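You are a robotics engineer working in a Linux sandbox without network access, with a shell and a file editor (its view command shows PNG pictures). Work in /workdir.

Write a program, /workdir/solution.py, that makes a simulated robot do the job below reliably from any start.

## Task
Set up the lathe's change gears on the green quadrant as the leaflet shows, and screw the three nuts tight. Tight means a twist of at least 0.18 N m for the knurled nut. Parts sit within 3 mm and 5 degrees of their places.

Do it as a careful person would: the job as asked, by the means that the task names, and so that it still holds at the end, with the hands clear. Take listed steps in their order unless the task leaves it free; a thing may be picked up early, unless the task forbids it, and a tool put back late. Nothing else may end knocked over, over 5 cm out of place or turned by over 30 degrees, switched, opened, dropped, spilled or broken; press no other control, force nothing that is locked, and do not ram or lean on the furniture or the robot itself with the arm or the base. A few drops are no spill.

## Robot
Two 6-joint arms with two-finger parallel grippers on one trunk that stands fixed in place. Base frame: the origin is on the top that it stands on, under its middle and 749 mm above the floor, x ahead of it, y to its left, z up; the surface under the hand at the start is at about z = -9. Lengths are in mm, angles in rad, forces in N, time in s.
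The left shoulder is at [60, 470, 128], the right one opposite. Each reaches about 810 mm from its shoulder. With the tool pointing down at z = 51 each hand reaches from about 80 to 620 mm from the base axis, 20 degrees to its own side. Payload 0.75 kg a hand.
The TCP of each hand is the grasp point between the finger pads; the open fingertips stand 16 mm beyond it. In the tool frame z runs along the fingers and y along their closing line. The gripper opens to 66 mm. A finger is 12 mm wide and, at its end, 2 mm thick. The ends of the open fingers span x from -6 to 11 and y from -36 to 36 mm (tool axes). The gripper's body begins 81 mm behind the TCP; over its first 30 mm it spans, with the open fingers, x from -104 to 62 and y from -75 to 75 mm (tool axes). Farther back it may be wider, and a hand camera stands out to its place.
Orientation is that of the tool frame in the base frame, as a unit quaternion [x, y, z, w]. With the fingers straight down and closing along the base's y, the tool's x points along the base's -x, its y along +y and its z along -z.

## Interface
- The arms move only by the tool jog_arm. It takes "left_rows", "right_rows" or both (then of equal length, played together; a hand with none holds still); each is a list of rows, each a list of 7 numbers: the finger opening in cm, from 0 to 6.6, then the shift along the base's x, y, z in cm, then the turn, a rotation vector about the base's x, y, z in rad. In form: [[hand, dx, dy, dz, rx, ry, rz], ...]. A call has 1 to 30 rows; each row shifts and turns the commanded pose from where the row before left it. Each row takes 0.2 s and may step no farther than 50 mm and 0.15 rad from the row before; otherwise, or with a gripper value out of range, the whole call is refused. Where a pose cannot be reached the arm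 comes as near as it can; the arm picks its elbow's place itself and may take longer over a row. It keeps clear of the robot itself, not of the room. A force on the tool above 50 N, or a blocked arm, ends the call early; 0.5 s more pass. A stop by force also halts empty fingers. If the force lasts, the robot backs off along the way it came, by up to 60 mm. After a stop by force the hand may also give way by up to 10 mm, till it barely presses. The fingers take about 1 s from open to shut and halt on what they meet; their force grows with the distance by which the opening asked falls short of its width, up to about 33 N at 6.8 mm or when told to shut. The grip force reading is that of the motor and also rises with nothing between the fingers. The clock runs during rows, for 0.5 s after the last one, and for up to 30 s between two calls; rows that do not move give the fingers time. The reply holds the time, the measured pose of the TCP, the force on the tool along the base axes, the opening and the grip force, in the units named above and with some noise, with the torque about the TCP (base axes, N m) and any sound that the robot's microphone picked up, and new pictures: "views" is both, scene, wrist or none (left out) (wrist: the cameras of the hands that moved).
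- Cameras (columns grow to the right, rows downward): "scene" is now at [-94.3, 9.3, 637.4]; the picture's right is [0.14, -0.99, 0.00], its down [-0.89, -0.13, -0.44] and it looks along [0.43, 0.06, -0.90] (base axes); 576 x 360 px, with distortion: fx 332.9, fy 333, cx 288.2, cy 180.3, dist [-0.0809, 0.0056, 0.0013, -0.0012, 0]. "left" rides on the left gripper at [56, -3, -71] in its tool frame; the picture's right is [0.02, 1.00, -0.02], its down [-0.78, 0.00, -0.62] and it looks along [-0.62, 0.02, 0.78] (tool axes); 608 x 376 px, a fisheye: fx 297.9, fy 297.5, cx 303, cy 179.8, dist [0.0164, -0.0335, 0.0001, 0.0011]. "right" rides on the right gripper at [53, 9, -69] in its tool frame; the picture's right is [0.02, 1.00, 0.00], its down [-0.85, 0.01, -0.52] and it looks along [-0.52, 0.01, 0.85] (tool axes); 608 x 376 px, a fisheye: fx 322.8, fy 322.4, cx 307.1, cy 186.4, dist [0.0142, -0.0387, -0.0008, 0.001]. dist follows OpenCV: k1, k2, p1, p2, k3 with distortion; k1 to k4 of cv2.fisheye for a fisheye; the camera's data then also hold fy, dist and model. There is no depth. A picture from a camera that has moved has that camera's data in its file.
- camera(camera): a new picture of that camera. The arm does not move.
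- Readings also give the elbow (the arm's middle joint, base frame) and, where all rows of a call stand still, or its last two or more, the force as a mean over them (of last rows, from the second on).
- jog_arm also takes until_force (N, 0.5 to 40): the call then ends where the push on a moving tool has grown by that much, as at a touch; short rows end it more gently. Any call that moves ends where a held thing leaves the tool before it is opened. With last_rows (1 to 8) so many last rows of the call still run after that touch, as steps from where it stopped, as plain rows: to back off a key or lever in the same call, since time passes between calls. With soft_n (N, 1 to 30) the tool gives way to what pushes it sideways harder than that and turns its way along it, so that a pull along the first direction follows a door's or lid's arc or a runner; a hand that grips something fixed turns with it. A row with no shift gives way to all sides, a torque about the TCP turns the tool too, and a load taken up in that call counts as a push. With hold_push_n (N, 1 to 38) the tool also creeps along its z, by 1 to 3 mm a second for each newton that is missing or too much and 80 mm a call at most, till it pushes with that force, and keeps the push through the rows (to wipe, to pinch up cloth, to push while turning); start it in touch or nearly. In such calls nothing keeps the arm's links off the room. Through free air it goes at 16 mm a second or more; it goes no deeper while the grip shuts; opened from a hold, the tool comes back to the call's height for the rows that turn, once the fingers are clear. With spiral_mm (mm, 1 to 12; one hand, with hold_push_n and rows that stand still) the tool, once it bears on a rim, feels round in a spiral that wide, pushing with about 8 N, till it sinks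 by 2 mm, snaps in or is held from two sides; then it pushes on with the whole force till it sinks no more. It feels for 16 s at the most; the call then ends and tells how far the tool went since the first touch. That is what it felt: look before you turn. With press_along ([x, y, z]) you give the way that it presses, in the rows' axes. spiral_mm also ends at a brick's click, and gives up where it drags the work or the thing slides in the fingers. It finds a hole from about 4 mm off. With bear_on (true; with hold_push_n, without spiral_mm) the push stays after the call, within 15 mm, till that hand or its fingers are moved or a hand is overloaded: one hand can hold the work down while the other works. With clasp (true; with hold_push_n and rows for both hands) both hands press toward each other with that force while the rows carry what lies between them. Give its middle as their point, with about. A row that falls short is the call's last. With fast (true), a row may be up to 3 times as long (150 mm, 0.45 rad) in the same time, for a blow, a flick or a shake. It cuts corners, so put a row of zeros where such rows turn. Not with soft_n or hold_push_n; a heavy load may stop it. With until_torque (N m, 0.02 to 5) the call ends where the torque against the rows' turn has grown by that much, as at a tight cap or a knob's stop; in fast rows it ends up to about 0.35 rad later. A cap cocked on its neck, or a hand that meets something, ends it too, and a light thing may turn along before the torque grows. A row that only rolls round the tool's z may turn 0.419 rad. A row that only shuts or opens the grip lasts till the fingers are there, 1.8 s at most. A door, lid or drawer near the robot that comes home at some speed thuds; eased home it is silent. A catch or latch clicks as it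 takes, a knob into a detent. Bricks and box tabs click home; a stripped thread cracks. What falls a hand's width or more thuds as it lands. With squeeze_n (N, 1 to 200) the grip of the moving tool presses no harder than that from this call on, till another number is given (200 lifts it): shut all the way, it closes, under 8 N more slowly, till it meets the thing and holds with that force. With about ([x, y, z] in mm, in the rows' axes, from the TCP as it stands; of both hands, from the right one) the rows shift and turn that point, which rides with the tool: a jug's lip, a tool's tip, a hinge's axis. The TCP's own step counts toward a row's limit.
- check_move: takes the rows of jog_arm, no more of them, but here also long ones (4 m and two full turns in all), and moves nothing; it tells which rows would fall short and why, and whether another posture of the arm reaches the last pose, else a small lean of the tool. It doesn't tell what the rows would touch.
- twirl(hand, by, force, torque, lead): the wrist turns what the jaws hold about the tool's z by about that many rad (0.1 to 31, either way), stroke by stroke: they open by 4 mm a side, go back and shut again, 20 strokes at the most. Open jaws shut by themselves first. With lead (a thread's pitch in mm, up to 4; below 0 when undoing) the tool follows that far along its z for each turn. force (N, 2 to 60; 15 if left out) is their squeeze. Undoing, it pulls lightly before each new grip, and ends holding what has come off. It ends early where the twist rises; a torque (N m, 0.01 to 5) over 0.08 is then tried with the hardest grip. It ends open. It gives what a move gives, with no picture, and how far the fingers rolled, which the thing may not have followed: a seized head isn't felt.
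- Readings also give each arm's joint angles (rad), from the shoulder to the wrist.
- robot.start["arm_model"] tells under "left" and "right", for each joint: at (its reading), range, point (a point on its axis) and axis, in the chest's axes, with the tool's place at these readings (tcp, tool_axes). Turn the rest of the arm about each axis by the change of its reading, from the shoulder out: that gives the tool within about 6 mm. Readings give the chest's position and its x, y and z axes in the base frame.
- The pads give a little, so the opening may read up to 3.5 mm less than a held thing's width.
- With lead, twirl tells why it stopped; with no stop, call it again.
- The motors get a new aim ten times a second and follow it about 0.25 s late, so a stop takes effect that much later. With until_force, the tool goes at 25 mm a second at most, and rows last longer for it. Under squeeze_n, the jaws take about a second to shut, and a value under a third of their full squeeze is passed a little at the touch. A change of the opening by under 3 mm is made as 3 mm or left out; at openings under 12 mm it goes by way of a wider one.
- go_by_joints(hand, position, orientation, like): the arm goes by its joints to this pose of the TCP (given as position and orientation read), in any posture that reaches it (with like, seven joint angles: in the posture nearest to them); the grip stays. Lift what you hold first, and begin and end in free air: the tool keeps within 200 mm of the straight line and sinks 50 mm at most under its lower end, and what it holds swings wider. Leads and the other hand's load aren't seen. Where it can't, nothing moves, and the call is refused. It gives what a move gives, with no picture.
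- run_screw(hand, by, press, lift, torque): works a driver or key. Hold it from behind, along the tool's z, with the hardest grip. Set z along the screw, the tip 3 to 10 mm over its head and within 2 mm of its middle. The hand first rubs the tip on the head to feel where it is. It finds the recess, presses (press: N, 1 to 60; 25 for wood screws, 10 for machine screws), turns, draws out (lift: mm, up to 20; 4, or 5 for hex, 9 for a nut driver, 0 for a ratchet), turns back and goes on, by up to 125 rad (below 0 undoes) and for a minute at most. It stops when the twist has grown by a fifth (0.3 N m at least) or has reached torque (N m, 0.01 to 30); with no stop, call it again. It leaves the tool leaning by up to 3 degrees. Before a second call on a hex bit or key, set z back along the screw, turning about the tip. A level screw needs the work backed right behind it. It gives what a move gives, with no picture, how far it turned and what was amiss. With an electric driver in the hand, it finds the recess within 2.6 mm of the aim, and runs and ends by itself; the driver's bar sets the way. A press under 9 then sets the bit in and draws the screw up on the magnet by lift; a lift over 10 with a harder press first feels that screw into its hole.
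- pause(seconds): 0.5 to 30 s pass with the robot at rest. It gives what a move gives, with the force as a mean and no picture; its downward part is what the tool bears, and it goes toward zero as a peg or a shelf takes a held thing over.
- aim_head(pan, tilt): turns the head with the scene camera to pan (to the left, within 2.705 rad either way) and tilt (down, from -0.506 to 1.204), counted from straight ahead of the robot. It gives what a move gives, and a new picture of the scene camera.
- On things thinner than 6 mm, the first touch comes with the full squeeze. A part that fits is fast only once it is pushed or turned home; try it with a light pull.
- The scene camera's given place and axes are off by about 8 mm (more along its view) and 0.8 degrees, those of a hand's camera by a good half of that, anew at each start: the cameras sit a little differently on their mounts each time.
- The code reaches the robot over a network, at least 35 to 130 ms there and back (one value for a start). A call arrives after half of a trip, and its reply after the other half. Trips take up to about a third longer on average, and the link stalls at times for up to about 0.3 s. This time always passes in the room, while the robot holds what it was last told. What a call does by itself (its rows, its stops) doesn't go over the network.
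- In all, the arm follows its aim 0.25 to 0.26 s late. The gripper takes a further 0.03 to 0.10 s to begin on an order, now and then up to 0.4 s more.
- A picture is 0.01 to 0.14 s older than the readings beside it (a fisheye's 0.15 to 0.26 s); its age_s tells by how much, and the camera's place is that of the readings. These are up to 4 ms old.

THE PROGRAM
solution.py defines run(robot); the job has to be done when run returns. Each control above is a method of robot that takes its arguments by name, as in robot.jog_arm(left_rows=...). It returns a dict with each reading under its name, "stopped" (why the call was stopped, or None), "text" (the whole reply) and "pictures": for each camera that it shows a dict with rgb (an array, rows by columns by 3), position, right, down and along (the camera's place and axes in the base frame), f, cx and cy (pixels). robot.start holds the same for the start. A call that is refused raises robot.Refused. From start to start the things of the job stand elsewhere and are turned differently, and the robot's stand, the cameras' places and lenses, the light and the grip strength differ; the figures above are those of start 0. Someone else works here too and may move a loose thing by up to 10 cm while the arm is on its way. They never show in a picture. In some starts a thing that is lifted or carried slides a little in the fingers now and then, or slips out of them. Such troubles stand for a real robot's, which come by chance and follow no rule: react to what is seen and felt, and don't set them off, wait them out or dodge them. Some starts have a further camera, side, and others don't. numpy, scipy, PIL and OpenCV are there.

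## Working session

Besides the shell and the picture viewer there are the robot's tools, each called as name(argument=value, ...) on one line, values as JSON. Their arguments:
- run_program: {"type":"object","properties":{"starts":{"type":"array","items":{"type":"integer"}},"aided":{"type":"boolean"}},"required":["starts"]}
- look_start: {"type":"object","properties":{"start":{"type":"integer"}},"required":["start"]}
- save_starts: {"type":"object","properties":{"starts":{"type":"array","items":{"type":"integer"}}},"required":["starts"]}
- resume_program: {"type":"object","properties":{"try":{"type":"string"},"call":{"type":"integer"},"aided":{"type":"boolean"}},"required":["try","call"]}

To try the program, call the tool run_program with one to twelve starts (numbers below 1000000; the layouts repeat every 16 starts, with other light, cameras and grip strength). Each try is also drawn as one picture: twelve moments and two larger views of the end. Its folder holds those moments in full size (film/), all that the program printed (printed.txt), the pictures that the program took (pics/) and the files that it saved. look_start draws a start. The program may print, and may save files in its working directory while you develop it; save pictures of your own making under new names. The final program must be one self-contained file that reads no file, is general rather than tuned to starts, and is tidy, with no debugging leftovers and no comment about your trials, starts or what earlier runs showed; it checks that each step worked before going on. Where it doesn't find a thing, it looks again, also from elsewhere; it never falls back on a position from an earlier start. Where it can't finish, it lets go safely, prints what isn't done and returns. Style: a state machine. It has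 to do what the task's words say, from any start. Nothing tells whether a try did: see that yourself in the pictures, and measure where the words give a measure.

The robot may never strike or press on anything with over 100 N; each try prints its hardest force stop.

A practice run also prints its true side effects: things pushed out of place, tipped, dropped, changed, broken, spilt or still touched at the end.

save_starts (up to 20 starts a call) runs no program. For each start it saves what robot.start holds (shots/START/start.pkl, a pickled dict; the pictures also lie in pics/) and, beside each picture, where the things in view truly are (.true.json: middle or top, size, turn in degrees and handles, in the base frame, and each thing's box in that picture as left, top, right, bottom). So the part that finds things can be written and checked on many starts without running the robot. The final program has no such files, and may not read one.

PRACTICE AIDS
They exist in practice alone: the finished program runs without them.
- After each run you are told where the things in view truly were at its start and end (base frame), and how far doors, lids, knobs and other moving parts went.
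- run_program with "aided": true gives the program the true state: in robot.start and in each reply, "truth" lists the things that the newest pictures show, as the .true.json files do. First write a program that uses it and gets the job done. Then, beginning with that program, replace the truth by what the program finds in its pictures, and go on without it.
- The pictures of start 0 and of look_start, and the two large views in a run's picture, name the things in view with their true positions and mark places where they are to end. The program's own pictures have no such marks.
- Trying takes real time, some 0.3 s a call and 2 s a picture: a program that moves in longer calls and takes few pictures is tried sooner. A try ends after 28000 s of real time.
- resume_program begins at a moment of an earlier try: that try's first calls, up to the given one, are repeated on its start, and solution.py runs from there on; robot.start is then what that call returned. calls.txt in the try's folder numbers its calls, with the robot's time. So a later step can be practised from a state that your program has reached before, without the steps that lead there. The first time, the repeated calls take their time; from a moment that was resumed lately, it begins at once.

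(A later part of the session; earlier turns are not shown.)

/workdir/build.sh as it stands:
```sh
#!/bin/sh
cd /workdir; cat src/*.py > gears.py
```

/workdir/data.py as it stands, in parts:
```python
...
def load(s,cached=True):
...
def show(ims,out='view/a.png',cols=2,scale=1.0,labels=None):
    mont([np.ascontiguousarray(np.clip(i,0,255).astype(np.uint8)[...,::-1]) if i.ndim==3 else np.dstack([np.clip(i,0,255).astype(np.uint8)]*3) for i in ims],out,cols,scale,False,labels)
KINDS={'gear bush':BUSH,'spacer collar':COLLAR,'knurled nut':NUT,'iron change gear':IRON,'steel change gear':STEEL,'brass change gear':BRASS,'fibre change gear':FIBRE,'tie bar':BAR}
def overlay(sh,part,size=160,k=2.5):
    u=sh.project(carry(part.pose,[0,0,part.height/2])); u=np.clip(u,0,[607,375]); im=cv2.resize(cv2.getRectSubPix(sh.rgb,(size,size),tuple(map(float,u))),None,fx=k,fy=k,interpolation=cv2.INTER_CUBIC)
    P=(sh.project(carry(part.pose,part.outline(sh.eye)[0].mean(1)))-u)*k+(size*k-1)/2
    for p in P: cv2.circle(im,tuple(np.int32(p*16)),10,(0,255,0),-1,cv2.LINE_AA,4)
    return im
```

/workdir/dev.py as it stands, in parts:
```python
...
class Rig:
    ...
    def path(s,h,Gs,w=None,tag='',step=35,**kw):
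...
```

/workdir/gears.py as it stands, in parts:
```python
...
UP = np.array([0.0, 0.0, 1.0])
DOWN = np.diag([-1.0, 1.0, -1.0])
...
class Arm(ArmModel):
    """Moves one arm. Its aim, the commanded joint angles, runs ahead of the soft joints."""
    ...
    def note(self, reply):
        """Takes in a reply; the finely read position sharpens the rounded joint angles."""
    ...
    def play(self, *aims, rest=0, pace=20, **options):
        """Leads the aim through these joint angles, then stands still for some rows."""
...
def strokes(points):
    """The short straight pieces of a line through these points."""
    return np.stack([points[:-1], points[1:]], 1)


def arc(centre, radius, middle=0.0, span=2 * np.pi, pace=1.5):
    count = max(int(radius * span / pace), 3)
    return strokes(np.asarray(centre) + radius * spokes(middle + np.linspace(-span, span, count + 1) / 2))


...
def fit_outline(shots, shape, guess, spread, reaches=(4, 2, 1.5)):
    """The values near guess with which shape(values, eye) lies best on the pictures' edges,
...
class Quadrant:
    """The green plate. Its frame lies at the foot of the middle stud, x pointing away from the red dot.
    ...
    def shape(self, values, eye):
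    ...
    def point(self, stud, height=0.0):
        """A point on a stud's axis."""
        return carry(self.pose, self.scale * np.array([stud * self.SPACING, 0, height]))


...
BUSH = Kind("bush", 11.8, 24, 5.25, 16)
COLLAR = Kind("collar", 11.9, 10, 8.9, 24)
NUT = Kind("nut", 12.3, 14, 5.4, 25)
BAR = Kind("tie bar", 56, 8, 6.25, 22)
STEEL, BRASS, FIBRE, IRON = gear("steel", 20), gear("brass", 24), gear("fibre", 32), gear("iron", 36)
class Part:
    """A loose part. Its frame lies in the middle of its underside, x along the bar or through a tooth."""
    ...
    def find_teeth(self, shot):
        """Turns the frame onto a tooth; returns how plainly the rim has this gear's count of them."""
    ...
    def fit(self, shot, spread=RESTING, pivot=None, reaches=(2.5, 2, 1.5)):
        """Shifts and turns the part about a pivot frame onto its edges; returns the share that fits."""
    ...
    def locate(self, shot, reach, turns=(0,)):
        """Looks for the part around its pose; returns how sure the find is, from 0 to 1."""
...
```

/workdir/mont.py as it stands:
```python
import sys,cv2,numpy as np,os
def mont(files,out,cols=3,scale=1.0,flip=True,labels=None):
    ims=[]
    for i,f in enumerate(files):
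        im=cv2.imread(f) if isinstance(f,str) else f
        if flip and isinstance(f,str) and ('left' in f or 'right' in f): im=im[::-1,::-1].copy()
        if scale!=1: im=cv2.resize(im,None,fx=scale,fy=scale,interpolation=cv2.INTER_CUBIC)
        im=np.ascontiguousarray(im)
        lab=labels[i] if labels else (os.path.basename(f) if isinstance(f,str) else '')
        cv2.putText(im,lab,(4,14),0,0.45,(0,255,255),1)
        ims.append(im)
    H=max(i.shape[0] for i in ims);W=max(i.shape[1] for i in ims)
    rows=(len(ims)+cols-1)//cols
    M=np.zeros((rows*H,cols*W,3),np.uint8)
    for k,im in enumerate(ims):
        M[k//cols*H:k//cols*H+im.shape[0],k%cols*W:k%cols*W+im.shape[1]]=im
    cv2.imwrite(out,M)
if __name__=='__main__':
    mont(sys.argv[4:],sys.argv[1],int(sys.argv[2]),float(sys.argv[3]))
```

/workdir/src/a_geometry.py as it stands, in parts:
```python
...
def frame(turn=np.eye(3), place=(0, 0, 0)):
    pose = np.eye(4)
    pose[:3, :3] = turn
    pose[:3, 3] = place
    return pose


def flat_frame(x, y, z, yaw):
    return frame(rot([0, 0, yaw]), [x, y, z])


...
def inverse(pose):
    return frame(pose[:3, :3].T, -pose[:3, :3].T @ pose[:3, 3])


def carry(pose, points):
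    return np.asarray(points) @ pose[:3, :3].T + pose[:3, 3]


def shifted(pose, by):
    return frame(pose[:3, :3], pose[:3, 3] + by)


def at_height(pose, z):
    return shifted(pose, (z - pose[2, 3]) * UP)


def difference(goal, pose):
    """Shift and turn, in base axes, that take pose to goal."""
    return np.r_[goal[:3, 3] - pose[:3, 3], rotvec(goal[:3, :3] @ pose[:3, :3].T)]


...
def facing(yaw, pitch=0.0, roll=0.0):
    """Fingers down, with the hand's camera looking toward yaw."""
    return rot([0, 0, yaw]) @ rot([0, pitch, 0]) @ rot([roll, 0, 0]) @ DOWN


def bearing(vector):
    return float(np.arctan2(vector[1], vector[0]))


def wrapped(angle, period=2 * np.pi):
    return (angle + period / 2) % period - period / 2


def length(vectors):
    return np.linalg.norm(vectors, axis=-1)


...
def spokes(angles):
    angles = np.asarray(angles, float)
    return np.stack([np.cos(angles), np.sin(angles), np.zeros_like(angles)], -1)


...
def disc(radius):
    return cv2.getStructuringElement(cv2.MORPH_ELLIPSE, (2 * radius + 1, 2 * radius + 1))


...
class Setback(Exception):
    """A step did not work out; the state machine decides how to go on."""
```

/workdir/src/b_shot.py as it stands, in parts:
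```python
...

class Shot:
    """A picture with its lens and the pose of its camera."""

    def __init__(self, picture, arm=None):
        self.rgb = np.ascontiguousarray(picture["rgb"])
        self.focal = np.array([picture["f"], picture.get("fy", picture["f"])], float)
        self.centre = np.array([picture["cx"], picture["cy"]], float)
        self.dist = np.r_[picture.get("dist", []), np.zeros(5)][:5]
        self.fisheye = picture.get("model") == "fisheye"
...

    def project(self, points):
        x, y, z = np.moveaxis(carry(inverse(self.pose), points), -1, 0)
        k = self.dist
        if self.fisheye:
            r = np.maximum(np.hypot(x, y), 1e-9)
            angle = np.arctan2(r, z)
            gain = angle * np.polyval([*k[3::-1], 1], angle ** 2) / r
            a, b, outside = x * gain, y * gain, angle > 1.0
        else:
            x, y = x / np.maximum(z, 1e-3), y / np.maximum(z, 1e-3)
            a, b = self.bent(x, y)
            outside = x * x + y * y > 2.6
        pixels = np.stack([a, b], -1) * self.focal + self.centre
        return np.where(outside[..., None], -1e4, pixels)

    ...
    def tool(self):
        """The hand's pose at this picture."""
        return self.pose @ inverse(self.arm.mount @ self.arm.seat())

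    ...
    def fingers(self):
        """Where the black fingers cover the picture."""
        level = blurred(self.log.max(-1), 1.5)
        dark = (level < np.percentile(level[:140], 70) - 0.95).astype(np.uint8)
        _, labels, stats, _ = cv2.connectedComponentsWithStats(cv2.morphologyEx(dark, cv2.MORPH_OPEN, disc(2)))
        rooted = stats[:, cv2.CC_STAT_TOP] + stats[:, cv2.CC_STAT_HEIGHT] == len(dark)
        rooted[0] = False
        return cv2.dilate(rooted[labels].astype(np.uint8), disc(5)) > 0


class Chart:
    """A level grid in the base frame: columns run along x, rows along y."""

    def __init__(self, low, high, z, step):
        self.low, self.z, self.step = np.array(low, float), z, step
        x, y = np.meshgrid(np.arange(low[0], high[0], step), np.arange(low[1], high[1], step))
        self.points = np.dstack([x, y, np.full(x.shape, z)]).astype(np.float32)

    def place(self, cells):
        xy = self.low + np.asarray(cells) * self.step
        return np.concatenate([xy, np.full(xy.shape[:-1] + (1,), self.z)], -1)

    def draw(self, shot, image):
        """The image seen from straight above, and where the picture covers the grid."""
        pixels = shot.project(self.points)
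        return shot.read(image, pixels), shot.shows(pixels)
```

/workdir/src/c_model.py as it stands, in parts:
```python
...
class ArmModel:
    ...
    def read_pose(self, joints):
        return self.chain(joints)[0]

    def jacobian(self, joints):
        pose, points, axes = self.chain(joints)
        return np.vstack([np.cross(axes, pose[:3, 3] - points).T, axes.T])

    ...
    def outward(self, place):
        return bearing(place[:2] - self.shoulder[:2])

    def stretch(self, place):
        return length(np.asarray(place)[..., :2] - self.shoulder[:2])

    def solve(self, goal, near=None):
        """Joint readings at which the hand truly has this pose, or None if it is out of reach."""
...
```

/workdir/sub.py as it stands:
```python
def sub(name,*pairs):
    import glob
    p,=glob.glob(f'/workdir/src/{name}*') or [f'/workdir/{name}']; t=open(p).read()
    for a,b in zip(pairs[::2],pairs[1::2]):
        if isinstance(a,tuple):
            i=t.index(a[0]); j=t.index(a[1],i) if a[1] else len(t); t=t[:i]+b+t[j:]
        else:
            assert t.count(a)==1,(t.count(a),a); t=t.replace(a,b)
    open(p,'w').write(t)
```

View /workdir/view/a.png

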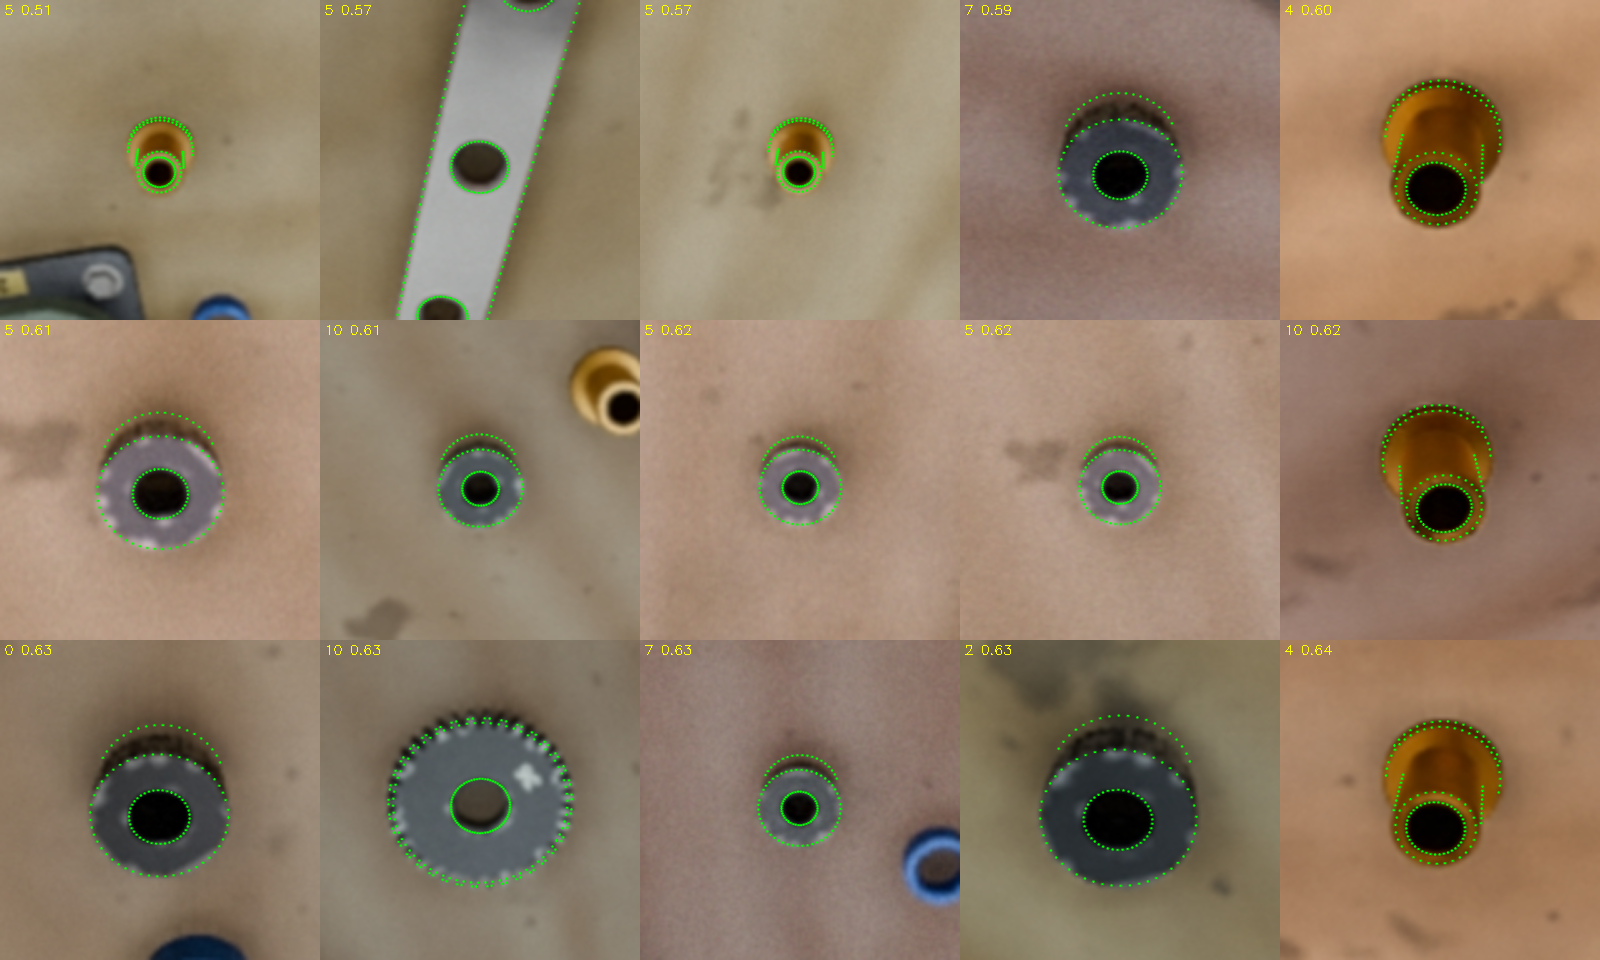

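```bash
cd /workdir && export OMP_NUM_THREADS=1 OPENBLAS_NUM_THREADS=1
python3 - <<'E'
from sub import sub
sub('h_','''            dark.append(arc(0.3 * UP, kind.radius, toward, 2.4))
        elif toothed''','''            dark.append(arc((4.5 if kind is NUT else 0.3) * UP, kind.radius, toward, 2.4))
        elif toothed''')
sub('d_','''    OPEN = 66.0
''','''    OPEN = 66.0
    # How far the aim has to lead each joint before friction lets it move.
    SLACK = np.array([0.004, 0.009, 0.004, 0.001, 0.001, 0.003])
''','self.way, self.slack = np.zeros(6), np.zeros(6)','self.way = np.zeros(6)','''        before, self.aim = self.joints, aim
''','''        self.aim = aim
''','''        return reply


''','''        return reply

    def anchor(self):
        """Makes the aim known again by giving it outright. The hand has to be in free air."""
        pose = self.read_pose(self.joints)
        self.aim = self.joints
        self.note(self.robot.go_by_joints(hand=self.hand, position=pose[:3, 3].tolist(),
                                          orientation=Rotation.from_matrix(pose[:3, :3]).as_quat().tolist()))

    def go(self, *goals, **options):
        """Moves through these poses without feedback."""
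        aims = [self.solve(goal) for goal in goals]
        if any(aim is None for aim in aims):
            raise Setback(f"the {self.hand} arm cannot reach there")
        self.way = np.sign(aims[-1] - [self.joints, *aims][-2])
        return self.play(*aims, **options)

    def steer(self, goal, sink=None):
        """One step of feedback toward a pose; with sink, the aim goes down by that much instead."""
        miss = difference(goal, self.pose) * (0.55, 0.55, 0.55, 0.3, 0.3, 0.55)
        if sink is not None:
            miss[2] = -sink
        step = np.linalg.solve(self.jacobian(self.joints + self.errors[:6]), miss)
        way = np.where(np.abs(step) > 0.0008, np.sign(step), self.way)
        aim, self.way = self.aim + step + (way - self.way) * self.SLACK, way
        self.play(aim, pace=10)

    def settle(self, goal, within=(0.6, 1.2, 0.012), steps=14):
        """Steers till the hand is near a pose: sideways, in height and in its turn."""
        for _ in range(steps):
            miss = difference(goal, self.pose)
            if np.less([length(miss[:2]), abs(miss[2]), length(miss[3:])], within).all():
                return True
            self.steer(goal)
        return False

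    def spread(self, opening, **options):
        self.opening = float(np.clip(opening, 0, self.OPEN))
        return self.play(rest=3, **options)

    def look(self):
        return Shot(self.play(rest=1, views="wrist")["pictures"][self.hand], self)


''')
E
./build.sh; cat > solution.py <<'E'
import sys,os; sys.path.insert(0,'/workdir')
from data import *
np.set_printoptions(precision=1,suppress=True,linewidth=200)
STEPS=[(BUSH,-1,0),(BUSH,0,0),(BUSH,1,0),(IRON,0,3),(STEEL,-1,3),(COLLAR,1,3),(BRASS,0,13),(FIBRE,1,13),(COLLAR,-1,13),(BAR,0,24),(NUT,-1,32),(NUT,0,32),(NUT,1,32)]
S6=np.array([1,1,1,1e3,1e3,1e3])
def run(robot):
    s=int(os.getcwd().split('start')[-1]); D=pickle.load(open(f'/workdir/cal{s}.pkl','rb'))
    arms=[Arm(robot,h) for h in('right','left')]; bench=D['bench']; v=D['quadrant']; q=Quadrant.__new__(Quadrant); q.pose,q.yaw,q.scale=flat_frame(*v[:4]),v[3],v[4]; k=q.scale
    park=lambda a:frame(DOWN,[280,470*a.side,260]); H=bench+125; ims=[]
    for a in arms: a.errors=D[a.hand]; a.go(park(a)); a.anchor()
    truth=robot.aim_head(pan=0,tilt=1.15)['truth']; placed={}
    try:
      for kind,stud,level in STEPS[:11]:
        X=q.point(stud,level)
        opts=[(max(a.stretch(t['centre']),a.stretch(X)),i,a) for i,t in enumerate(truth) if KINDS.get(t['name']) is kind for a in arms]
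        _,i,a=min(opts,key=lambda o:o[0]); t=truth.pop(i)
        for b in arms:
            if b is not a and abs(b.pose[1,3])<440: b.go(park(b))
        print('==',kind.name,stud,a.hand,'%.0f'%_)
        p=Part(kind,k,flat_frame(*t['centre'][:2],bench,np.radians(t['yaw'])))
        yaw=a.outward(p.place)
        if kind is BAR: yaw+=wrapped(p.yaw-yaw,np.pi)
        tip={BUSH:8,NUT:4}.get(kind,2); off=0 if kind is NUT else 2
        grasp=lambda:frame(facing(yaw),p.place+(tip+16)*UP+off*spokes(yaw))
        a.opening=min(66,kind.grip*k+22)
        a.go(at_height(a.pose,max(H,a.pose[2,3])),at_height(grasp(),H),shifted(grasp(),45*UP)); sh=a.look()
        print('locate %.2f'%p.locate(sh,16,np.arange(-.1,.11,.05) if kind is BAR else(0,)))
        if kind is BAR: yaw+=wrapped(p.yaw-yaw,np.pi)
        a.settle(shifted(grasp(),22*UP),(1.5,4,.02)); print('settled',a.settle(grasp(),(.8,.8,.012)),difference(grasp(),a.pose)*S6)
        a.spread(0); sh=a.look(); P0=p.pose; f=p.locate(sh,3); print('shut %.1f'%a.width,a.reply[a.hand+'_finger_force'],'%.2f'%f,difference(p.pose,P0)*S6); ims.append(overlay(sh,p,200,1.6))
        grip=inverse(a.pose)@p.pose; print('grip',grip[:3,3])
        ys=[q.yaw+d for d in((0,np.pi) if kind is BAR else(np.pi/2,-np.pi/2))]; y2=min(ys,key=lambda y:abs(wrapped(y-a.outward(X))))
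        py=p.yaw+y2-yaw
        if kind is BAR: py+=wrapped(q.yaw-py,np.pi)
        seat=flat_frame(*X,py); rise=(41.5-level)*k
        G=shifted(seat@inverse(grip),(rise+14)*UP)
        a.go(at_height(a.pose,H),at_height(G,H)); a.settle(shifted(G,-7*UP),(1.5,2,.02)); sh=a.look()
        p.pose=a.pose@grip; f=p.fit(sh,(1.5,.5,.7,.01,.03,.03),a.pose); g2=inverse(a.pose)@p.pose; print('hover %.2f'%f,a.width,difference(g2,grip)*S6); grip=g2; ims.append(overlay(sh,p,200,1.6))
        v2,f=fit_outline([sh],q.shape,v,[1,1,1,.005,1e-6]); print('quadrant',v2-v,'%.2f'%f)
        if kind in(STEEL,FIBRE):
            m=placed[IRON if kind is STEEL else BRASS]; y0=m.yaw; m.find_teeth(sh); f=m.fit(sh); print('mate %.2f %.3f'%(f,m.yaw-y0))
            b=bearing(X-m.place); want=b+np.pi+(np.pi-m.kind.teeth*(m.yaw-b))/kind.teeth
            seat=flat_frame(*X,p.yaw+wrapped(want-p.yaw,2*np.pi/kind.teeth))
        G=seat@inverse(grip); a.settle(shifted(G,(rise+4)*UP))
        z0=a.read_pose(a.aim)[2,3]-a.pose[2,3]; push=0
        for n in range(60):
            h=a.pose[2,3]-G[2,3]; sink=1.2 if h>rise-3 else 2.
            a.steer(G,sink); m=difference(G,a.pose); push+=sink-(h+m[2])
            print('   ',n,m*S6,'push %.1f'%push,a.reply[a.hand+'_force'])
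            if push>12: break
        sh=a.look(); p.pose=a.pose@grip; f=p.fit(sh,(1.5,.5,.7,.01,.03,.03),a.pose); print('pressed %.2f'%f,difference(p.pose,seat)*S6); ims.append(overlay(sh,p,200,1.6))
        if kind is NUT:
            r=robot.twirl(hand=a.hand,by=6,lead=1.5,torque=.25); print(r['text']); a.note(r); a.aim=a.joints; a.opening=a.width
        else:
            a.play(a.aim+np.linalg.solve(a.jacobian(a.joints),[0,0,push,0,0,0])); a.spread(a.width+12)
        a.go(shifted(a.pose,(rise+12)*UP),at_height(a.pose,H),pace=10); sh=a.look(); p.pose=seat; f=p.locate(sh,2); f=p.fit(sh,(.3,.3,3,.002,.002,.03)); print('after %.2f'%f,difference(p.pose,seat)*S6); ims.append(overlay(sh,p,200,1.6)); placed[kind]=p
    finally: show(ims,'o.png',8,.65)
E
```

```text
(no output)
```

run_program(starts=[0], aided=true)

```text
start 0: the program ran to its end; ended at 697 s after 579 calls; force stops 0; side effects: cg nut on the floor; picture: runs/010_start0/film.png
truly, at the start (base frame, mm): steel change gear middle [325.0, -265.0, -4.0], turned -83.0 degrees; iron change gear middle [143.0, 320.0, -4.0], turned -15.0 degrees; brass change gear middle [153.0, -89.0, -4.0], turned -74.0 degrees; fibre change gear middle [374.0, 235.0, -4.0], turned 95.0 degrees; gear bush middle [128.0, -15.0, 3.0], turned -51.0 degrees; gear bush middle [19.0, 196.0, 3.0], turned -174.0 degrees; gear bush middle [125.0, 98.0, 3.0], turned -96.0 degrees; spacer collar middle [409.0, 75.0, -4.0], turned -26.0 degrees; spacer collar middle [351.0, 17.0, -4.0], turned -72.0 degrees; tie bar middle [305.0, 134.0, -5.0], turned 94.0 degrees; knurled nut middle [358.0, -30.0, -2.0], turned 124.0 degrees; knurled nut middle [442.0, -158.0, -2.0], turned -57.0 degrees; knurled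 nut middle [308.0, -74.0, -2.0], turned 43.0 degrees; nylon change gear middle [229.0, 272.0, -4.0], turned -26.0 degrees; leaflet middle [580.0, 56.0, 131.0], turned -81.0 degrees
truly, at the end (base frame, mm): steel change gear middle [221.0, 57.0, 44.0], turned -110.0 degrees; iron change gear middle [232.0, 16.0, 43.0], turned 59.0 degrees; brass change gear middle [232.0, 14.0, 53.0], turned -137.0 degrees; fibre change gear middle [244.0, -26.0, 59.0], turned 147.0 degrees; gear bush middle [243.0, -24.0, 33.0], turned -109.0 degrees; gear bush middle [221.0, 56.0, 33.0], turned -65.0 degrees; spacer collar middle [221.0, 59.0, 53.0], turned 5.0 degrees; tie bar middle [230.0, 16.0, 65.0], turned 102.0 degrees; knurled nut middle [308.0, -74.0, -2.0], turned 43.0 degrees; nylon change gear middle [229.0, 272.0, -4.0], turned -26.0 degrees; leaflet middle [580.0, 56.0, 131.0], turned -81.0 degrees; tool box middle [444.0, 706.0, 17.0], turned -99.0 degrees
.6   1.2   2.1] push 6.7 [0.5, -2.0, 10.0]
    7 [ -0.2   0.9 -19.6   8.2   1.5   2. ] push 7.8 [0.9, -1.2, 13.4]
    8 [ -0.3   0.9 -19.6   7.2   3.9  -2.4] push 9.0 [0.0, 0.0, 12.1]
    9 [ -0.3   0.8 -19.5   6.8   3.8  -2.5] push 10.1 [-0.1, -0.5, 11.7]
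    10 [ -0.1   0.4 -19.5   7.8   4.1  -2.4] push 11.2 [1.3, -2.8, 15.3]
    11 [ -0.1   0.3 -19.4   8.8   4.5  -2.5] push 12.3 [0.7, -2.2, 15.9]
pressed 0.53 [  0.2  -0.3  19.7 -30.6 -10.9   2.3]
after 0.25 [1.6 0.3 0.2 0.3 0.  8.3]
== nut -1 right 553
locate 0.78
settled True [ 0.1  0.7  0.6  6.1 -4.9  1.4]
shut 23.4 32.8 0.00 [-2.5 -1.7 -0.   0.   0.   0. ]
grip [ 4.1  1.1 19.4]
hover 0.00 23.4 [ 0.  0.  0.  0.  0. -0.]
quadrant [-0.1 -0.2  0.1  0.   0. ] 0.21
    0 [ -0.7  -0.9 -15.7 -10.5   2.7   1.2] push 1.2 [0.1, 0.4, 16.3]
    1 [ -0.7  -1.1 -15.7 -14.2   3.9   1.1] push 2.4 [0.9, 0.9, 16.1]
    2 [ -0.7  -0.9 -15.6 -14.1   3.9   1.2] push 3.5 [1.6, 3.5, 18.3]
    3 [ -0.7  -0.7 -15.3 -12.5   5.2   2.5] push 4.4 [1.1, 0.7, 14.7]
    4 [ -0.7  -0.6 -15.3 -12.1   5.1   2.6] push 5.6 [0.7, 1.2, 15.9]
    5 [ -0.6  -0.5 -15.1 -10.4   4.6   2.5] push 6.6 [0.6, 0.3, 15.7]
    6 [ -0.6  -0.4 -15.  -10.4   4.6   2.6] push 7.7 [1.7, 6.1, 18.4]
    7 [ -0.5  -0.4 -15.  -12.3   5.1  -0.6] push 8.9 [2.5, 5.9, 20.3]
    8 [ -0.5  -0.4 -14.9  -7.9   3.8  -2.6] push 10.0 [0.5, -1.5, 17.8]
    9 [ -0.5  -0.3 -14.8  -6.5   3.3  -0.6] push 11.1 [0.9, 0.9, 18.4]
    10 [ -0.5  -0.3 -14.8  -6.5   3.3   0.4] push 12.3 [1.6, 3.3, 20.5]
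pressed 0.00 [ 0.5  0.5 14.8  6.5 -3.3 -0.4]
clock: 694.7
left_position: [265.9, 460.6, 252.6]
left_orientation: [-0.034, 0.998, -0.043, -0.026]
left_force: [-0.5, -0.6, -2.6]
left_mean force: [-0.49, -0.37, -1.87]
left_ft_torque: [0.01, -0.03, 0.04]
left_gripper_width: 33.0
left_finger_force: 0.1
left_joint angles: [-0.037, -0.469, 0.0, 1.944, 0.086, 1.719, 0.042]
left_elbow: [-23.1, 467.1, 422.1]
right_position: [233.4, 57.8, 84.5]
right_orientation: [0.624, 0.781, -0.022, 0.019]
right_force: [0.4, 1.7, 0.4]
right_mean force: [0.71, 2.04, 0.21]
right_ft_torque: [-0.03, 0.01, 0.03]
right_gripper_width: 0.0
right_finger_force: 19.5
right_joint angles: [1.26, 0.86, 0.0, 0.691, -0.019, 1.642, 2.608]
right_elbow: [140.9, -216.0, 278.0]
chest position: [-0.0, 0.2, 128.0]
chest axes: [[1.0, 0.0, 0.0], [0.0, 1.0, 0.0], [0.0, 0.0, 1.0]]
head pan, tilt: [0.002, 1.15]
heard: thud, thud
fingers rolled: 1.047
strokes: 1
stopped: the grip shut on nothing
after 0.36 [-0.1  0.5  0.6 -0.3 -0.1 -0. ]
```

```bash
cd /workdir/runs/010_start0 && awk '/^    [0-9]/{if($1%3==0)print;next} /^clock/{exit} {print}' printed.txt | tr -s ' '
```

```text
== bush -1 left 445
locate 0.82
settled True [ 0.3 0.4 -0.3 0.2 -1.4 3.3]
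shut 14.4 33.2 0.28 [0. 0.8 0.4 0.6 0.1 0. ]
grip [ 2.4 0.1 23. ]
hover 0.00 14.4 [-0. 0. 0. -0. -0. -0.]
quadrant [-0.5 0.2 -0.1 0. 0. ] 0.65
 0 [ 0.2 -1.3 -44. -8. -2.6 0.6] push -0.1 [-1.1, 1.3, 0.9]
 3 [ -0.9 1.8 -42.8 7.2 1.7 2.6] push 2.3 [0.4, -0.3, 1.3]
 6 [ 0.4 0.1 -38.8 2.1 2.4 -5.9] push 1.9 [-0.1, 0.2, 0.2]
 9 [ -0.3 0.3 -33.5 -1.2 -1.8 1.5] push 1.8 [0.2, -1.2, -0.3]
 12 [ -0.2 -0.1 -27.4 3.3 -3.6 -1.5] push 1.7 [0.1, -0.4, 0.2]
 15 [ 0.1 0.1 -22.7 0.1 1. 4. ] push 3.0 [-0.1, 0.4, 1.1]
 18 [ -0. 0.2 -16.4 2.3 1.9 1.9] push 2.6 [-0.3, -0.5, 1.3]
 21 [ 0.1 -0.3 -8.9 -1.8 0.3 -7.2] push 1.2 [0.6, 0.2, 0.4]
 24 [ 0. 0.1 -3.5 -1.4 1.2 0.7] push 1.8 [-1.0, 0.4, 1.8]
 27 [ 0.3 0.3 0.1 -0.2 0.6 2.5] push 4.2 [-1.1, 2.4, 6.2]
 30 [ 0.3 0.2 0.2 0.1 -0.9 1. ] push 10.1 [-1.6, 6.7, 15.5]
pressed 0.00 [-0.2 -0.4 -0.2 -7.2 -2. 3. ]
after 0.63 [-0.3 -0. -0.7 0.2 0. -1.8]
== bush 0 left 486
locate 0.85
settled True [-0.2 -0.6 -0.3 -4.3 0.5 -2.2]
shut 14.7 32.5 0.46 [0.2 0.6 0.6 0.6 0.4 0. ]
grip [ 3.4 0.3 23.7]
hover 0.00 14.7 [ 0. 0. -0. 0. 0. -0.]
quadrant [-0.4 0.4 -0.3 0. -0. ] 0.58
 0 [ 0.1 -0.2 -44.6 -1.5 -3.1 -3. ] push 1.2 [-0.4, -0.7, 0.8]
 3 [ -0.7 -0.3 -42.1 1.5 1.3 -2.5] push 2.3 [-0.9, 0.6, 0.5]
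 6 [ 0.2 -0.2 -39.4 -0.3 -1.1 -1.7] push 3.2 [-1.4, 0.2, 3.3]
 9 [ 0.2 -0.3 -33.1 -1.5 -1.6 -1.8] push 2.1 [-1.0, 0.3, 1.1]
 12 [ 0.4 -0.2 -25.9 -5. -1.3 6.8] push 0.9 [-0.5, 0.9, 0.6]
 15 [ 0.4 -0.3 -19.7 -4.8 -3. -1.4] push 0.7 [-2.1, 2.9, 1.9]
 18 [ 0.8 0.1 -14.4 -3.2 -2.8 2.4] push 1.4 [-2.6, 2.4, 2.5]
 21 [ 0.5 -0.3 -8.2 -0.4 -1.4 1.7] push 1.2 [-1.9, 3.4, 1.9]
 24 [ 0.6 -0.3 -1.4 -1.8 -2. 0.9] push 0.5 [-4.4, 5.1, 2.2]
 27 [ 0.9 -0.2 -0.2 -1.7 -2.2 1.5] push 5.2 [-3.9, 9.0, 11.5]
 30 [ 1. -0.1 -0.1 2.4 1.4 1.3] push 11.1 [-7.1, 12.1, 19.2]
pressed 0.00 [-1. 0.1 0.1 -2.8 -1.6 -1.3]
after 0.53 [-0. 0.2 -0.4 0.1 -0.1 -0.2]
== bush 1 right 484
locate 0.79
settled True [ 0.1 0.8 0.3 6.4 -1.2 -2.6]
shut 14.4 33.1 0.31 [-0.7 -0.5 0.8 -1.2 0.2 -0. ]
grip [ 2. 0.7 22.2]
hover 0.00 14.4 [-0. 0. 0. 0. 0. -0.]
quadrant [-0.5 -0.1 0.4 -0. 0. ] 0.48
 0 [ -0.1 -0.3 -43.6 2.1 -1.9 -0.3] push 0.8 [2.6, 4.0, -1.5]
 3 [ 0.4 1.2 -40.4 4.4 -2.8 -2.1] push 1.2 [-1.1, -1.3, -0.2]
 6 [ -0.1 -0.1 -38.6 0.8 -1.3 -0.1] push 3.0 [-0.9, -1.8, 0.2]
 9 [ 0.1 -0.4 -35. 0.3 -1.3 -0.6] push 4.7 [-1.4, -2.1, 1.4]
 12 [ 0.4 -0.3 -27.5 -4.5 4. 3.9] push 3.1 [-0.6, 0.3, 1.1]
 15 [ 0.4 -0.2 -23. -5. 4.3 1.9] push 4.6 [-1.2, -0.4, 1.7]
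 18 [ 0.3 -0.2 -16.8 2.1 0.4 -2.3] push 4.4 [-1.8, 0.8, 0.7]
 21 [ 0.2 -0.5 -11.3 -0.3 1.4 -0.4] push 4.9 [-2.5, 2.0, 1.0]
 24 [ 0.2 -0. -3.9 -1.3 2. -0.1] push 3.5 [-0.6, 1.1, 1.9]
 27 [ 0.2 -0.1 -0.4 -3.3 1. 1.2] push 6.0 [-2.3, 0.9, 5.2]
 30 [ 0.2 -0.3 -0.2 -8. -1.2 0.3] push 11.8 [-3.1, -1.9, 14.7]
pressed 0.00 [-0.3 0.5 0.2 7.9 1.3 -0.1]
after 0.51 [-0.2 0.1 -0.6 -0.1 -0. 2.4]
== iron gear 0 left 486
locate 0.81
settled True [0.1 0.2 0.3 0.1 1.8 1. ]
shut 55.7 33.5 0.00 [-0. 0.3 0.3 0.3 -0.2 -2.2]
grip [ 2.1 0.3 16.8]
hover 0.00 55.7 [-0. 0. 0. 0. -0. 0.]
quadrant [-1.1 -0.1 0.7 -0. 0. ] 0.33
 0 [ -0. 0.1 -42.2 -2.7 -0.4 2.1] push 1.2 [1.8, -2.8, -0.3]
 3 [ 0.8 0.8 -38.1 4.6 0.2 -0.2] push 0.7 [-0.2, -1.3, -0.7]
 6 [ 0.4 0.1 -34.6 1.2 -3.6 -2.2] push 0.8 [0.6, -0.3, -1.2]
 9 [ -0.9 -0. -29.2 2.8 -0.1 -2.9] push 1.5 [0.7, -0.5, -0.9]
 12 [ -0.4 -0. -24.6 1.5 3.3 0.7] push 2.8 [0.5, -0.3, 0.0]
 15 [ 0.5 -0.6 -20.3 -1.5 2. 2. ] push 4.5 [-0.9, 0.8, 3.2]
 18 [ 0.5 -0.7 -20.1 -1.2 0.4 2.7] push 10.3 [-2.0, 8.3, 10.1]
pressed 0.00 [-0.6 0.6 20.1 1. -0.4 -2.9]
after 0.09 [-1.1 2.2 -0.6 0. 0. 70.9]
== steel gear -1 right 553
locate 0.83
settled True [-0.4 -0.2 -0.4 -0.8 0.5 3.6]
shut 31.4 33.3 0.00 [-3.3 2.7 -0. 0. 0. 0. ]
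grip [ 3.3 3. 18.9]
hover 0.23 31.4 [ -0. -0.5 0.1 2.4 6.4 -14.5]
quadrant [-0.3 -0.3 0.1 0. 0. ] 0.33
mate 0.00 0.000
 0 [ 0.3 0.3 -41.7 3.3 -1.3 5.2] push 1.2 [1.7, 2.8, -0.8]
 3 [ 0.2 -0.3 -39.2 -0. 0.7 -5.3] push 2.3 [2.6, 5.9, -0.1]
 6 [ -0.2 -0.4 -37.8 -1. 1.3 -4.8] push 4.5 [1.2, 3.2, -0.1]
 9 [ -0. -0.2 -34.2 -1.7 1.3 1.9] push 4.5 [1.4, 5.3, -0.7]
 12 [ 0.2 -1.4 -29.5 -7.1 -0. -1.8] push 5.9 [1.0, 1.5, 1.0]
 15 [ 0.7 -1.6 -26. -7.8 -2. 0.2] push 8.3 [-1.3, 1.0, 2.7]
 18 [ -0.4 -0.5 -23. -4.6 1.2 0.7] push 11.4 [-0.6, 1.2, 6.0]
pressed 0.00 [ 0.6 0.8 22.8 7.6 -3.1 -0.4]
after 0.24 [ 3.3 0.7 0.4 -0.1 -0.1 6.1]
== collar 1 left 527
locate 0.75
settled True [-0.3 -0.6 -0.7 -1.6 -2.2 -1.3]
shut 22.4 32.4 0.41 [ 0.5 0.8 0.1 -0.3 -0. -0. ]
grip [ 1.4 0.3 17.7]
hover 0.47 22.4 [ 0.1 -0.3 0.2 1. 6.6 -1.7]
quadrant [-0.5 0.4 0.2 0. 0. ] 0.39
 0 [ -0.3 -1.8 -41. -6.5 0.2 -1.6] push 1.0 [-1.3, 3.5, -1.2]
 3 [ -1.2 0.6 -39.8 4. 4.1 -3.5] push 3.4 [-0.6, 1.7, 0.4]
 6 [ -0.7 0.3 -36.8 1.6 1.2 1. ] push 4.0 [0.8, -1.3, 0.5]
 9 [ -0.2 -0.5 -31.9 1.4 0.9 1.4] push 3.5 [0.8, -1.4, 0.2]
 12 [ 0.2 -0.2 -26.5 2.5 0.1 -1.4] push 4.1 [1.2, -1.0, 0.3]
 15 [ 0.3 0.2 -21.3 -2.8 1.4 0.9] push 4.9 [-0.8, 0.1, 1.6]
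 18 [ 0.6 0.4 -21. 1.3 -2.6 -0.4] push 10.6 [-1.5, 0.7, 12.6]
pressed 0.00 [-0.7 -0.4 20.9 -5.5 1. -1.6]
after 0.21 [-1.4 0.6 -0.5 -0. -0.1 -0. ]
== brass gear 0 right 518
locate 0.94
settled True [-0.7 0.1 -0.4 -0.2 3.2 -1.1]
shut 37.4 32.5 0.74 [-0.1 -0.2 0.4 0.2 -0.1 2. ]
grip [ 2.7 0.4 18. ]
hover 0.65 37.4 [ 0.8 0.4 -1.3 1.1 15.3 2.9]
quadrant [-0.9 -0. 0.8 -0. 0. ] 0.27
 0 [ 0.6 -1.7 -32.4 -5.8 1.2 -2.9] push 1.4 [1.9, 5.5, -1.0]
 3 [ -1.1 -0.4 -29.6 -7.2 1. 1.3] push 2.2 [0.3, 0.6, -0.1]
 6 [ -0.5 -0.5 -28. -7.6 3.2 0.9] push 4.2 [-0.2, 1.1, 0.5]
 9 [ 0.3 -1. -25.2 -5.3 0.6 0.1] push 5.0 [1.1, 1.5, 0.2]
 12 [ 0.1 -0.9 -22.3 -6.4 1.2 0.4] push 8.1 [-0.8, 0.8, 2.9]
 15 [ 0.5 0.6 -17.9 0.9 0.4 -0.6] push 9.7 [-1.3, -1.1, 5.2]
pressed 0.68 [-0.6 -0.3 18.1 -3.9 14.8 -5. ]
after 0.14 [-2. -2. -1.1 -0. 0. -2.3]
== fibre gear 1 left 527
locate 0.76
settled True [-0.4 -0.4 -0.3 -1. -2.2 -4. ]
shut 49.3 32.9 0.72 [-1. 1.8 -0.3 0.1 0.5 -1.5]
grip [ 3.6 0. 19. ]
hover 0.68 49.3 [ 0.1 -0. -0. 1.4 10.4 -2.2]
quadrant [-0.8 -0.2 0.5 -0. 0. ] 0.36
mate 0.10 0.096
 0 [ 1.1 0.3 -31.4 -1.1 -0.9 -0.4] push 1.4 [1.5, -2.9, 0.7]
 3 [ -1.2 0.1 -26.9 4.7 1.3 -4.3] push 0.5 [1.9, -2.6, 5.7]
 6 [ -0.3 -0.3 -27. 0.1 1.6 3. ] push 4.2 [-1.5, 2.8, 4.8]
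 9 [ -0.3 0.1 -25.8 2.3 2.4 3.4] push 6.5 [0.7, 0.5, 7.9]
 12 [ -0.4 1. -23.8 8.3 4.5 -3.2] push 9.7 [0.6, -0.3, 10.1]
pressed 0.75 [ 0.8 -0.9 23.8 -13.4 3.7 -1.7]
after 0.10 [ 3.3 1. 1.2 0.2 0.1 83. ]
== collar -1 left 539
locate 0.93
settled False [ 0.5 0.7 1. -0.9 -3.3 0.9]
shut 22.4 32.7 0.55 [-0.1 0.5 0.4 -0.5 -0.2 -0. ]
grip [ 2.5 0.3 16. ]
hover 0.00 22.4 [-0. 0. 0. -0. -0. 0.]
quadrant [-0.3 -0. 0.2 0. 0. ] 0.32
 0 [ 0.1 0.3 -32.9 -3. -3.8 -0.5] push 0.7 [1.0, -3.5, 0.5]
 3 [ 0.9 -1. -28.5 -3.5 -0.9 2.6] push -0.0 [-0.1, 1.3, 1.1]
 6 [ 0.4 0.5 -26.2 2.5 0.6 2. ] push 1.3 [0.2, -0.9, 0.4]
 9 [ 0.1 0.8 -23.7 6.5 3.2 -0.6] push 4.0 [0.5, 0.6, 4.1]
 12 [ -0.3 1.6 -19.5 7.1 3.5 2.3] push 5.8 [1.7, -2.0, 5.4]
 15 [ -0. 1. -18.3 8.5 3.2 1.7] push 10.6 [0.7, -0.8, 10.7]
pressed 0.00 [ 0.1 -1.1 17.9 -9.1 -3.5 -1.6]
after 0.31 [ 3.1 0.5 0.1 0. -0.1 0. ]
== tie bar 0 left 486
locate 0.66
settled True [ 0.6 0.2 -0.4 0.6 1.6 10.6]
shut 20.8 33.6 0.60 [-0.2 0. 0. 0.7 0.2 -5.9]
grip [ 0.8 0.2 17.5]
hover 0.66 20.8 [ 0.2 -0. -0. 0.6 -3. -0.7]
quadrant [-0.2 0.3 0.7 0. 0. ] 0.11
 0 [ 1.2 -1.5 -21.2 -2.5 -2. 1.2] push 0.9 [0.2, 0.7, 5.6]
 3 [ 0.4 0.5 -20.9 4.3 2.4 2.3] push 4.3 [-1.5, 2.6, 7.3]
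 6 [ -0.2 1. -19.7 7.6 1.2 2.1] push 6.7 [0.5, -2.0, 10.0]
 9 [ -0.3 0.8 -19.5 6.8 3.8 -2.5] push 10.1 [-0.1, -0.5, 11.7]
pressed 0.53 [ 0.2 -0.3 19.7 -30.6 -10.9 2.3]
after 0.25 [1.6 0.3 0.2 0.3 0. 8.3]
== nut -1 right 553
locate 0.78
settled True [ 0.1 0.7 0.6 6.1 -4.9 1.4]
shut 23.4 32.8 0.00 [-2.5 -1.7 -0. 0. 0. 0. ]
grip [ 4.1 1.1 19.4]
hover 0.00 23.4 [ 0. 0. 0. 0. 0. -0.]
quadrant [-0.1 -0.2 0.1 0. 0. ] 0.21
 0 [ -0.7 -0.9 -15.7 -10.5 2.7 1.2] push 1.2 [0.1, 0.4, 16.3]
 3 [ -0.7 -0.7 -15.3 -12.5 5.2 2.5] push 4.4 [1.1, 0.7, 14.7]
 6 [ -0.6 -0.4 -15. -10.4 4.6 2.6] push 7.7 [1.7, 6.1, 18.4]
 9 [ -0.5 -0.3 -14.8 -6.5 3.3 -0.6] push 11.1 [0.9, 0.9, 18.4]
pressed 0.00 [ 0.5 0.5 14.8 6.5 -3.3 -0.4]
```

View /workdir/runs/010_start0/o.png

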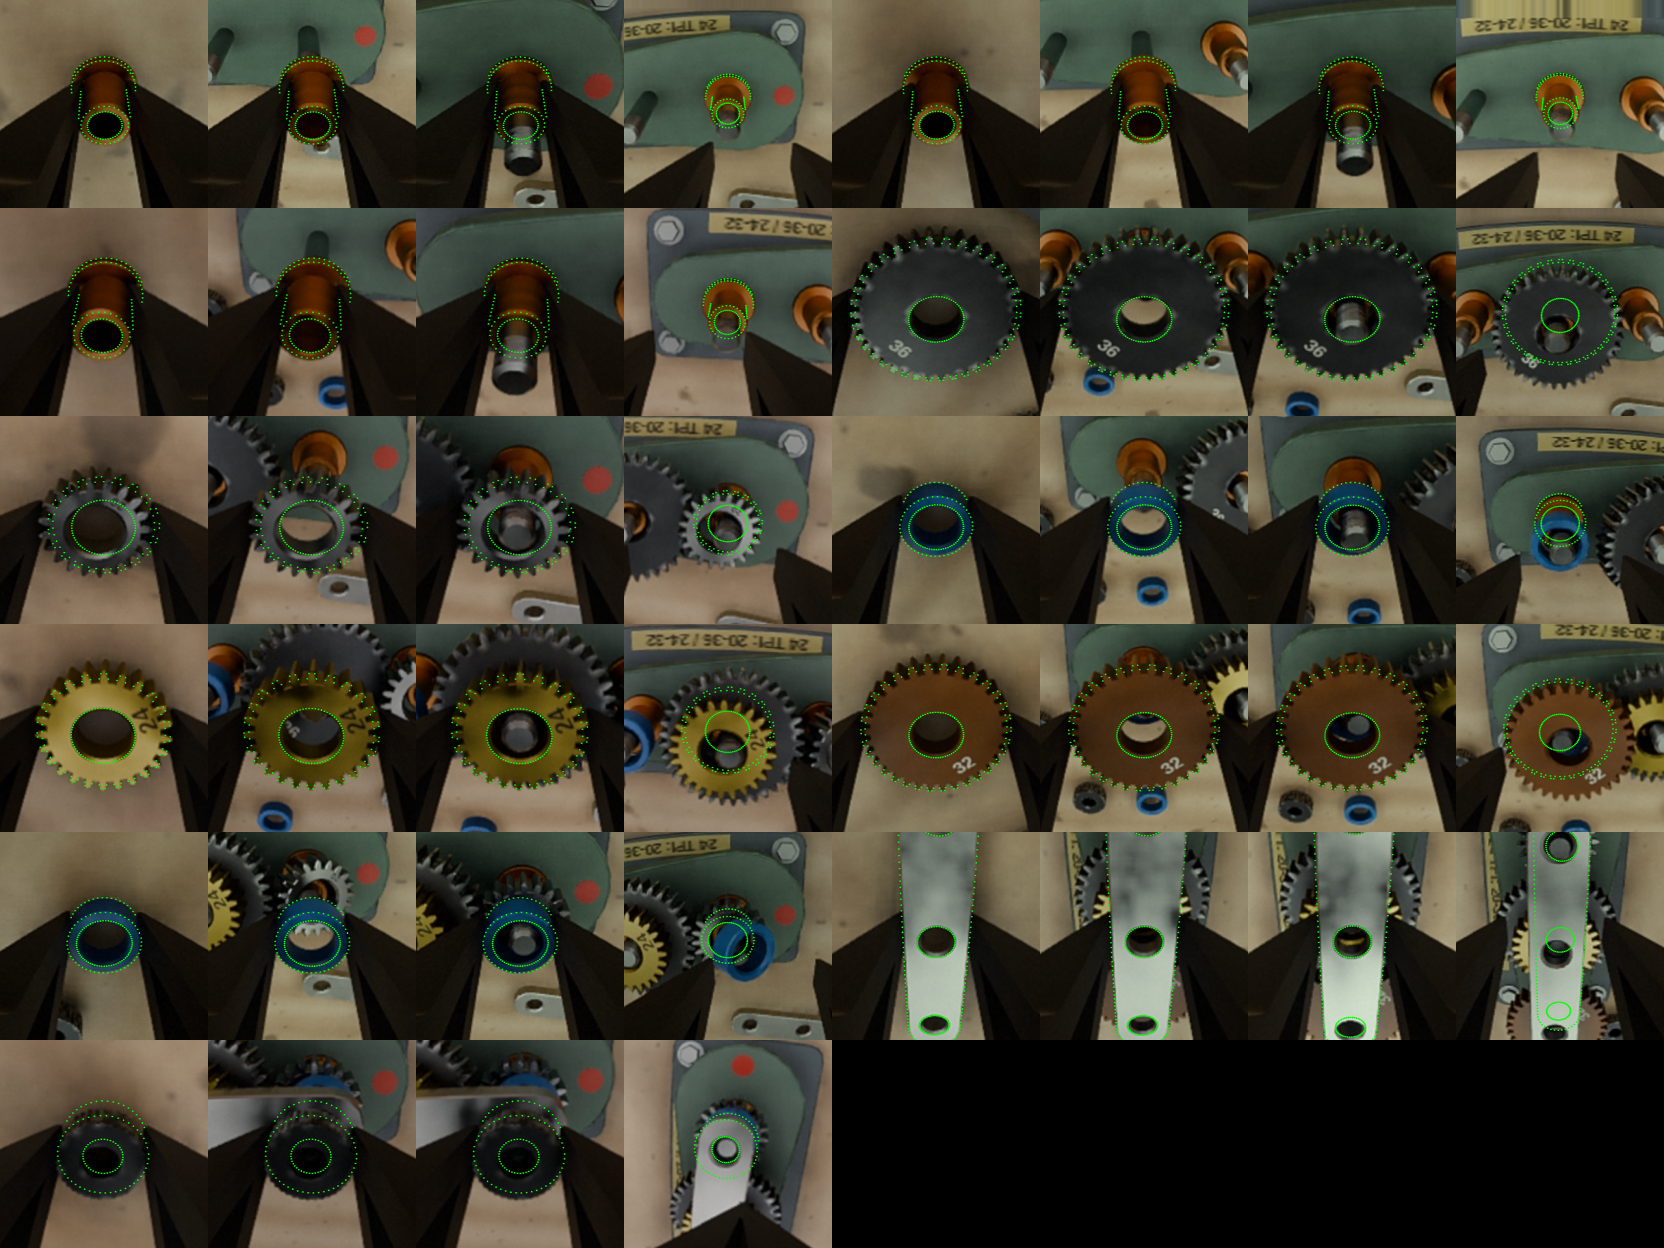

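```bash
cd /workdir && export OMP_NUM_THREADS=1 OPENBLAS_NUM_THREADS=1 && python3 - <<'E'
from sub import sub
sub('b_',('        """Where the black fingers','class Chart'),'''        """Where the fingers cover the picture."""
        cover = np.zeros(self.rgb.shape[:2], np.uint8)
        for side in (-1, 1) if self.arm else ():
            slices = [[(x, side * (self.width / 2 + y), z) for x in (back, front) for y in (0.4, thickness)]
                      for z, back, front, thickness in FINGER]
            for ends in zip(slices, slices[1:]):
                corners = self.project(carry(self.tool(), np.linspace(*ends, 5)), widest=1.4)
                for piece in strokes(corners).reshape(-1, 8, 2):
                    cv2.fillConvexPoly(cover, cv2.convexHull(np.int32(np.round(piece[piece[:, 0] > -1e3]))), 1)
        return cv2.dilate(cover, disc(3)) > 0


'''),
sub('b_','def project(self, points):','def project(self, points, widest=1.0):','angle > 1.0','angle > widest','class Shot:','''# Cross-sections of a finger in tool axes: z, least and greatest x, thickness.
FINGER = ((15, -1, 9, 2.5), (-16, -6, 15, 19), (-36, -9, 21, 42), (-70, -15, 24, 75))


class Shot:''')
E
./build.sh; cat >> data.py <<'E'
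def runshots(run):
    return pickle.load(open(f'/workdir/runs/{run}/shots.pkl','rb'))
E
cat > t1.py <<'E'
from data import *
ims=[]
for s in (0,4,8):
    arms,scene,shots=load(s); cal=[x for x in shots if x.tag=='cal']
    for sh in (cal[5],cal[15]):
        im=(255*(sh.rgb/255)**.6).astype(np.uint8); cv2.drawContours(im,cv2.findContours(sh.fingers.astype(np.uint8),0,1)[0],-1,(255,0,0),1); ims.append(im)
show(ims,cols=2)
E
python3 t1.py; grep -n "" runs/010_start0/calls.txt | sed -n '170,200p' | cut -c1-150; ls runs/010_start0/pics | tail -8
```

```text
170:170 195.5 s jog_arm
171:171 196.5 s jog_arm
172:172 197.3 s jog_arm
173:173 198.1 s jog_arm
174:174 198.9 s jog_arm
175:175 199.7 s jog_arm
176:176 200.6 s jog_arm
177:177 201.3 s jog_arm
178:178 202.2 s jog_arm
179:179 202.9 s jog_arm
180:180 203.8 s jog_arm
181:181 204.6 s jog_arm
182:182 205.4 s jog_arm
183:183 206.2 s jog_arm
184:184 207.6 s jog_arm
185:185 209.6 s jog_arm
186:186 210.4 s jog_arm
187:187 217.0 s jog_arm
188:188 222.7 s jog_arm
189:189 223.5 s jog_arm
190:190 224.8 s jog_arm
191:191 225.8 s jog_arm
192:192 226.7 s jog_arm
193:193 227.7 s jog_arm
194:194 228.7 s jog_arm
195:195 229.4 s jog_arm
196:196 230.2 s jog_arm
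197:197 231.0 s jog_arm
198:198 232.6 s jog_arm
199:199 233.4 s jog_arm
200:200 240.1 s jog_arm
594_right.json
594_right.png
600_right.json
600_right.png
626_right.json
626_right.png
630_right.json
630_right.png
```

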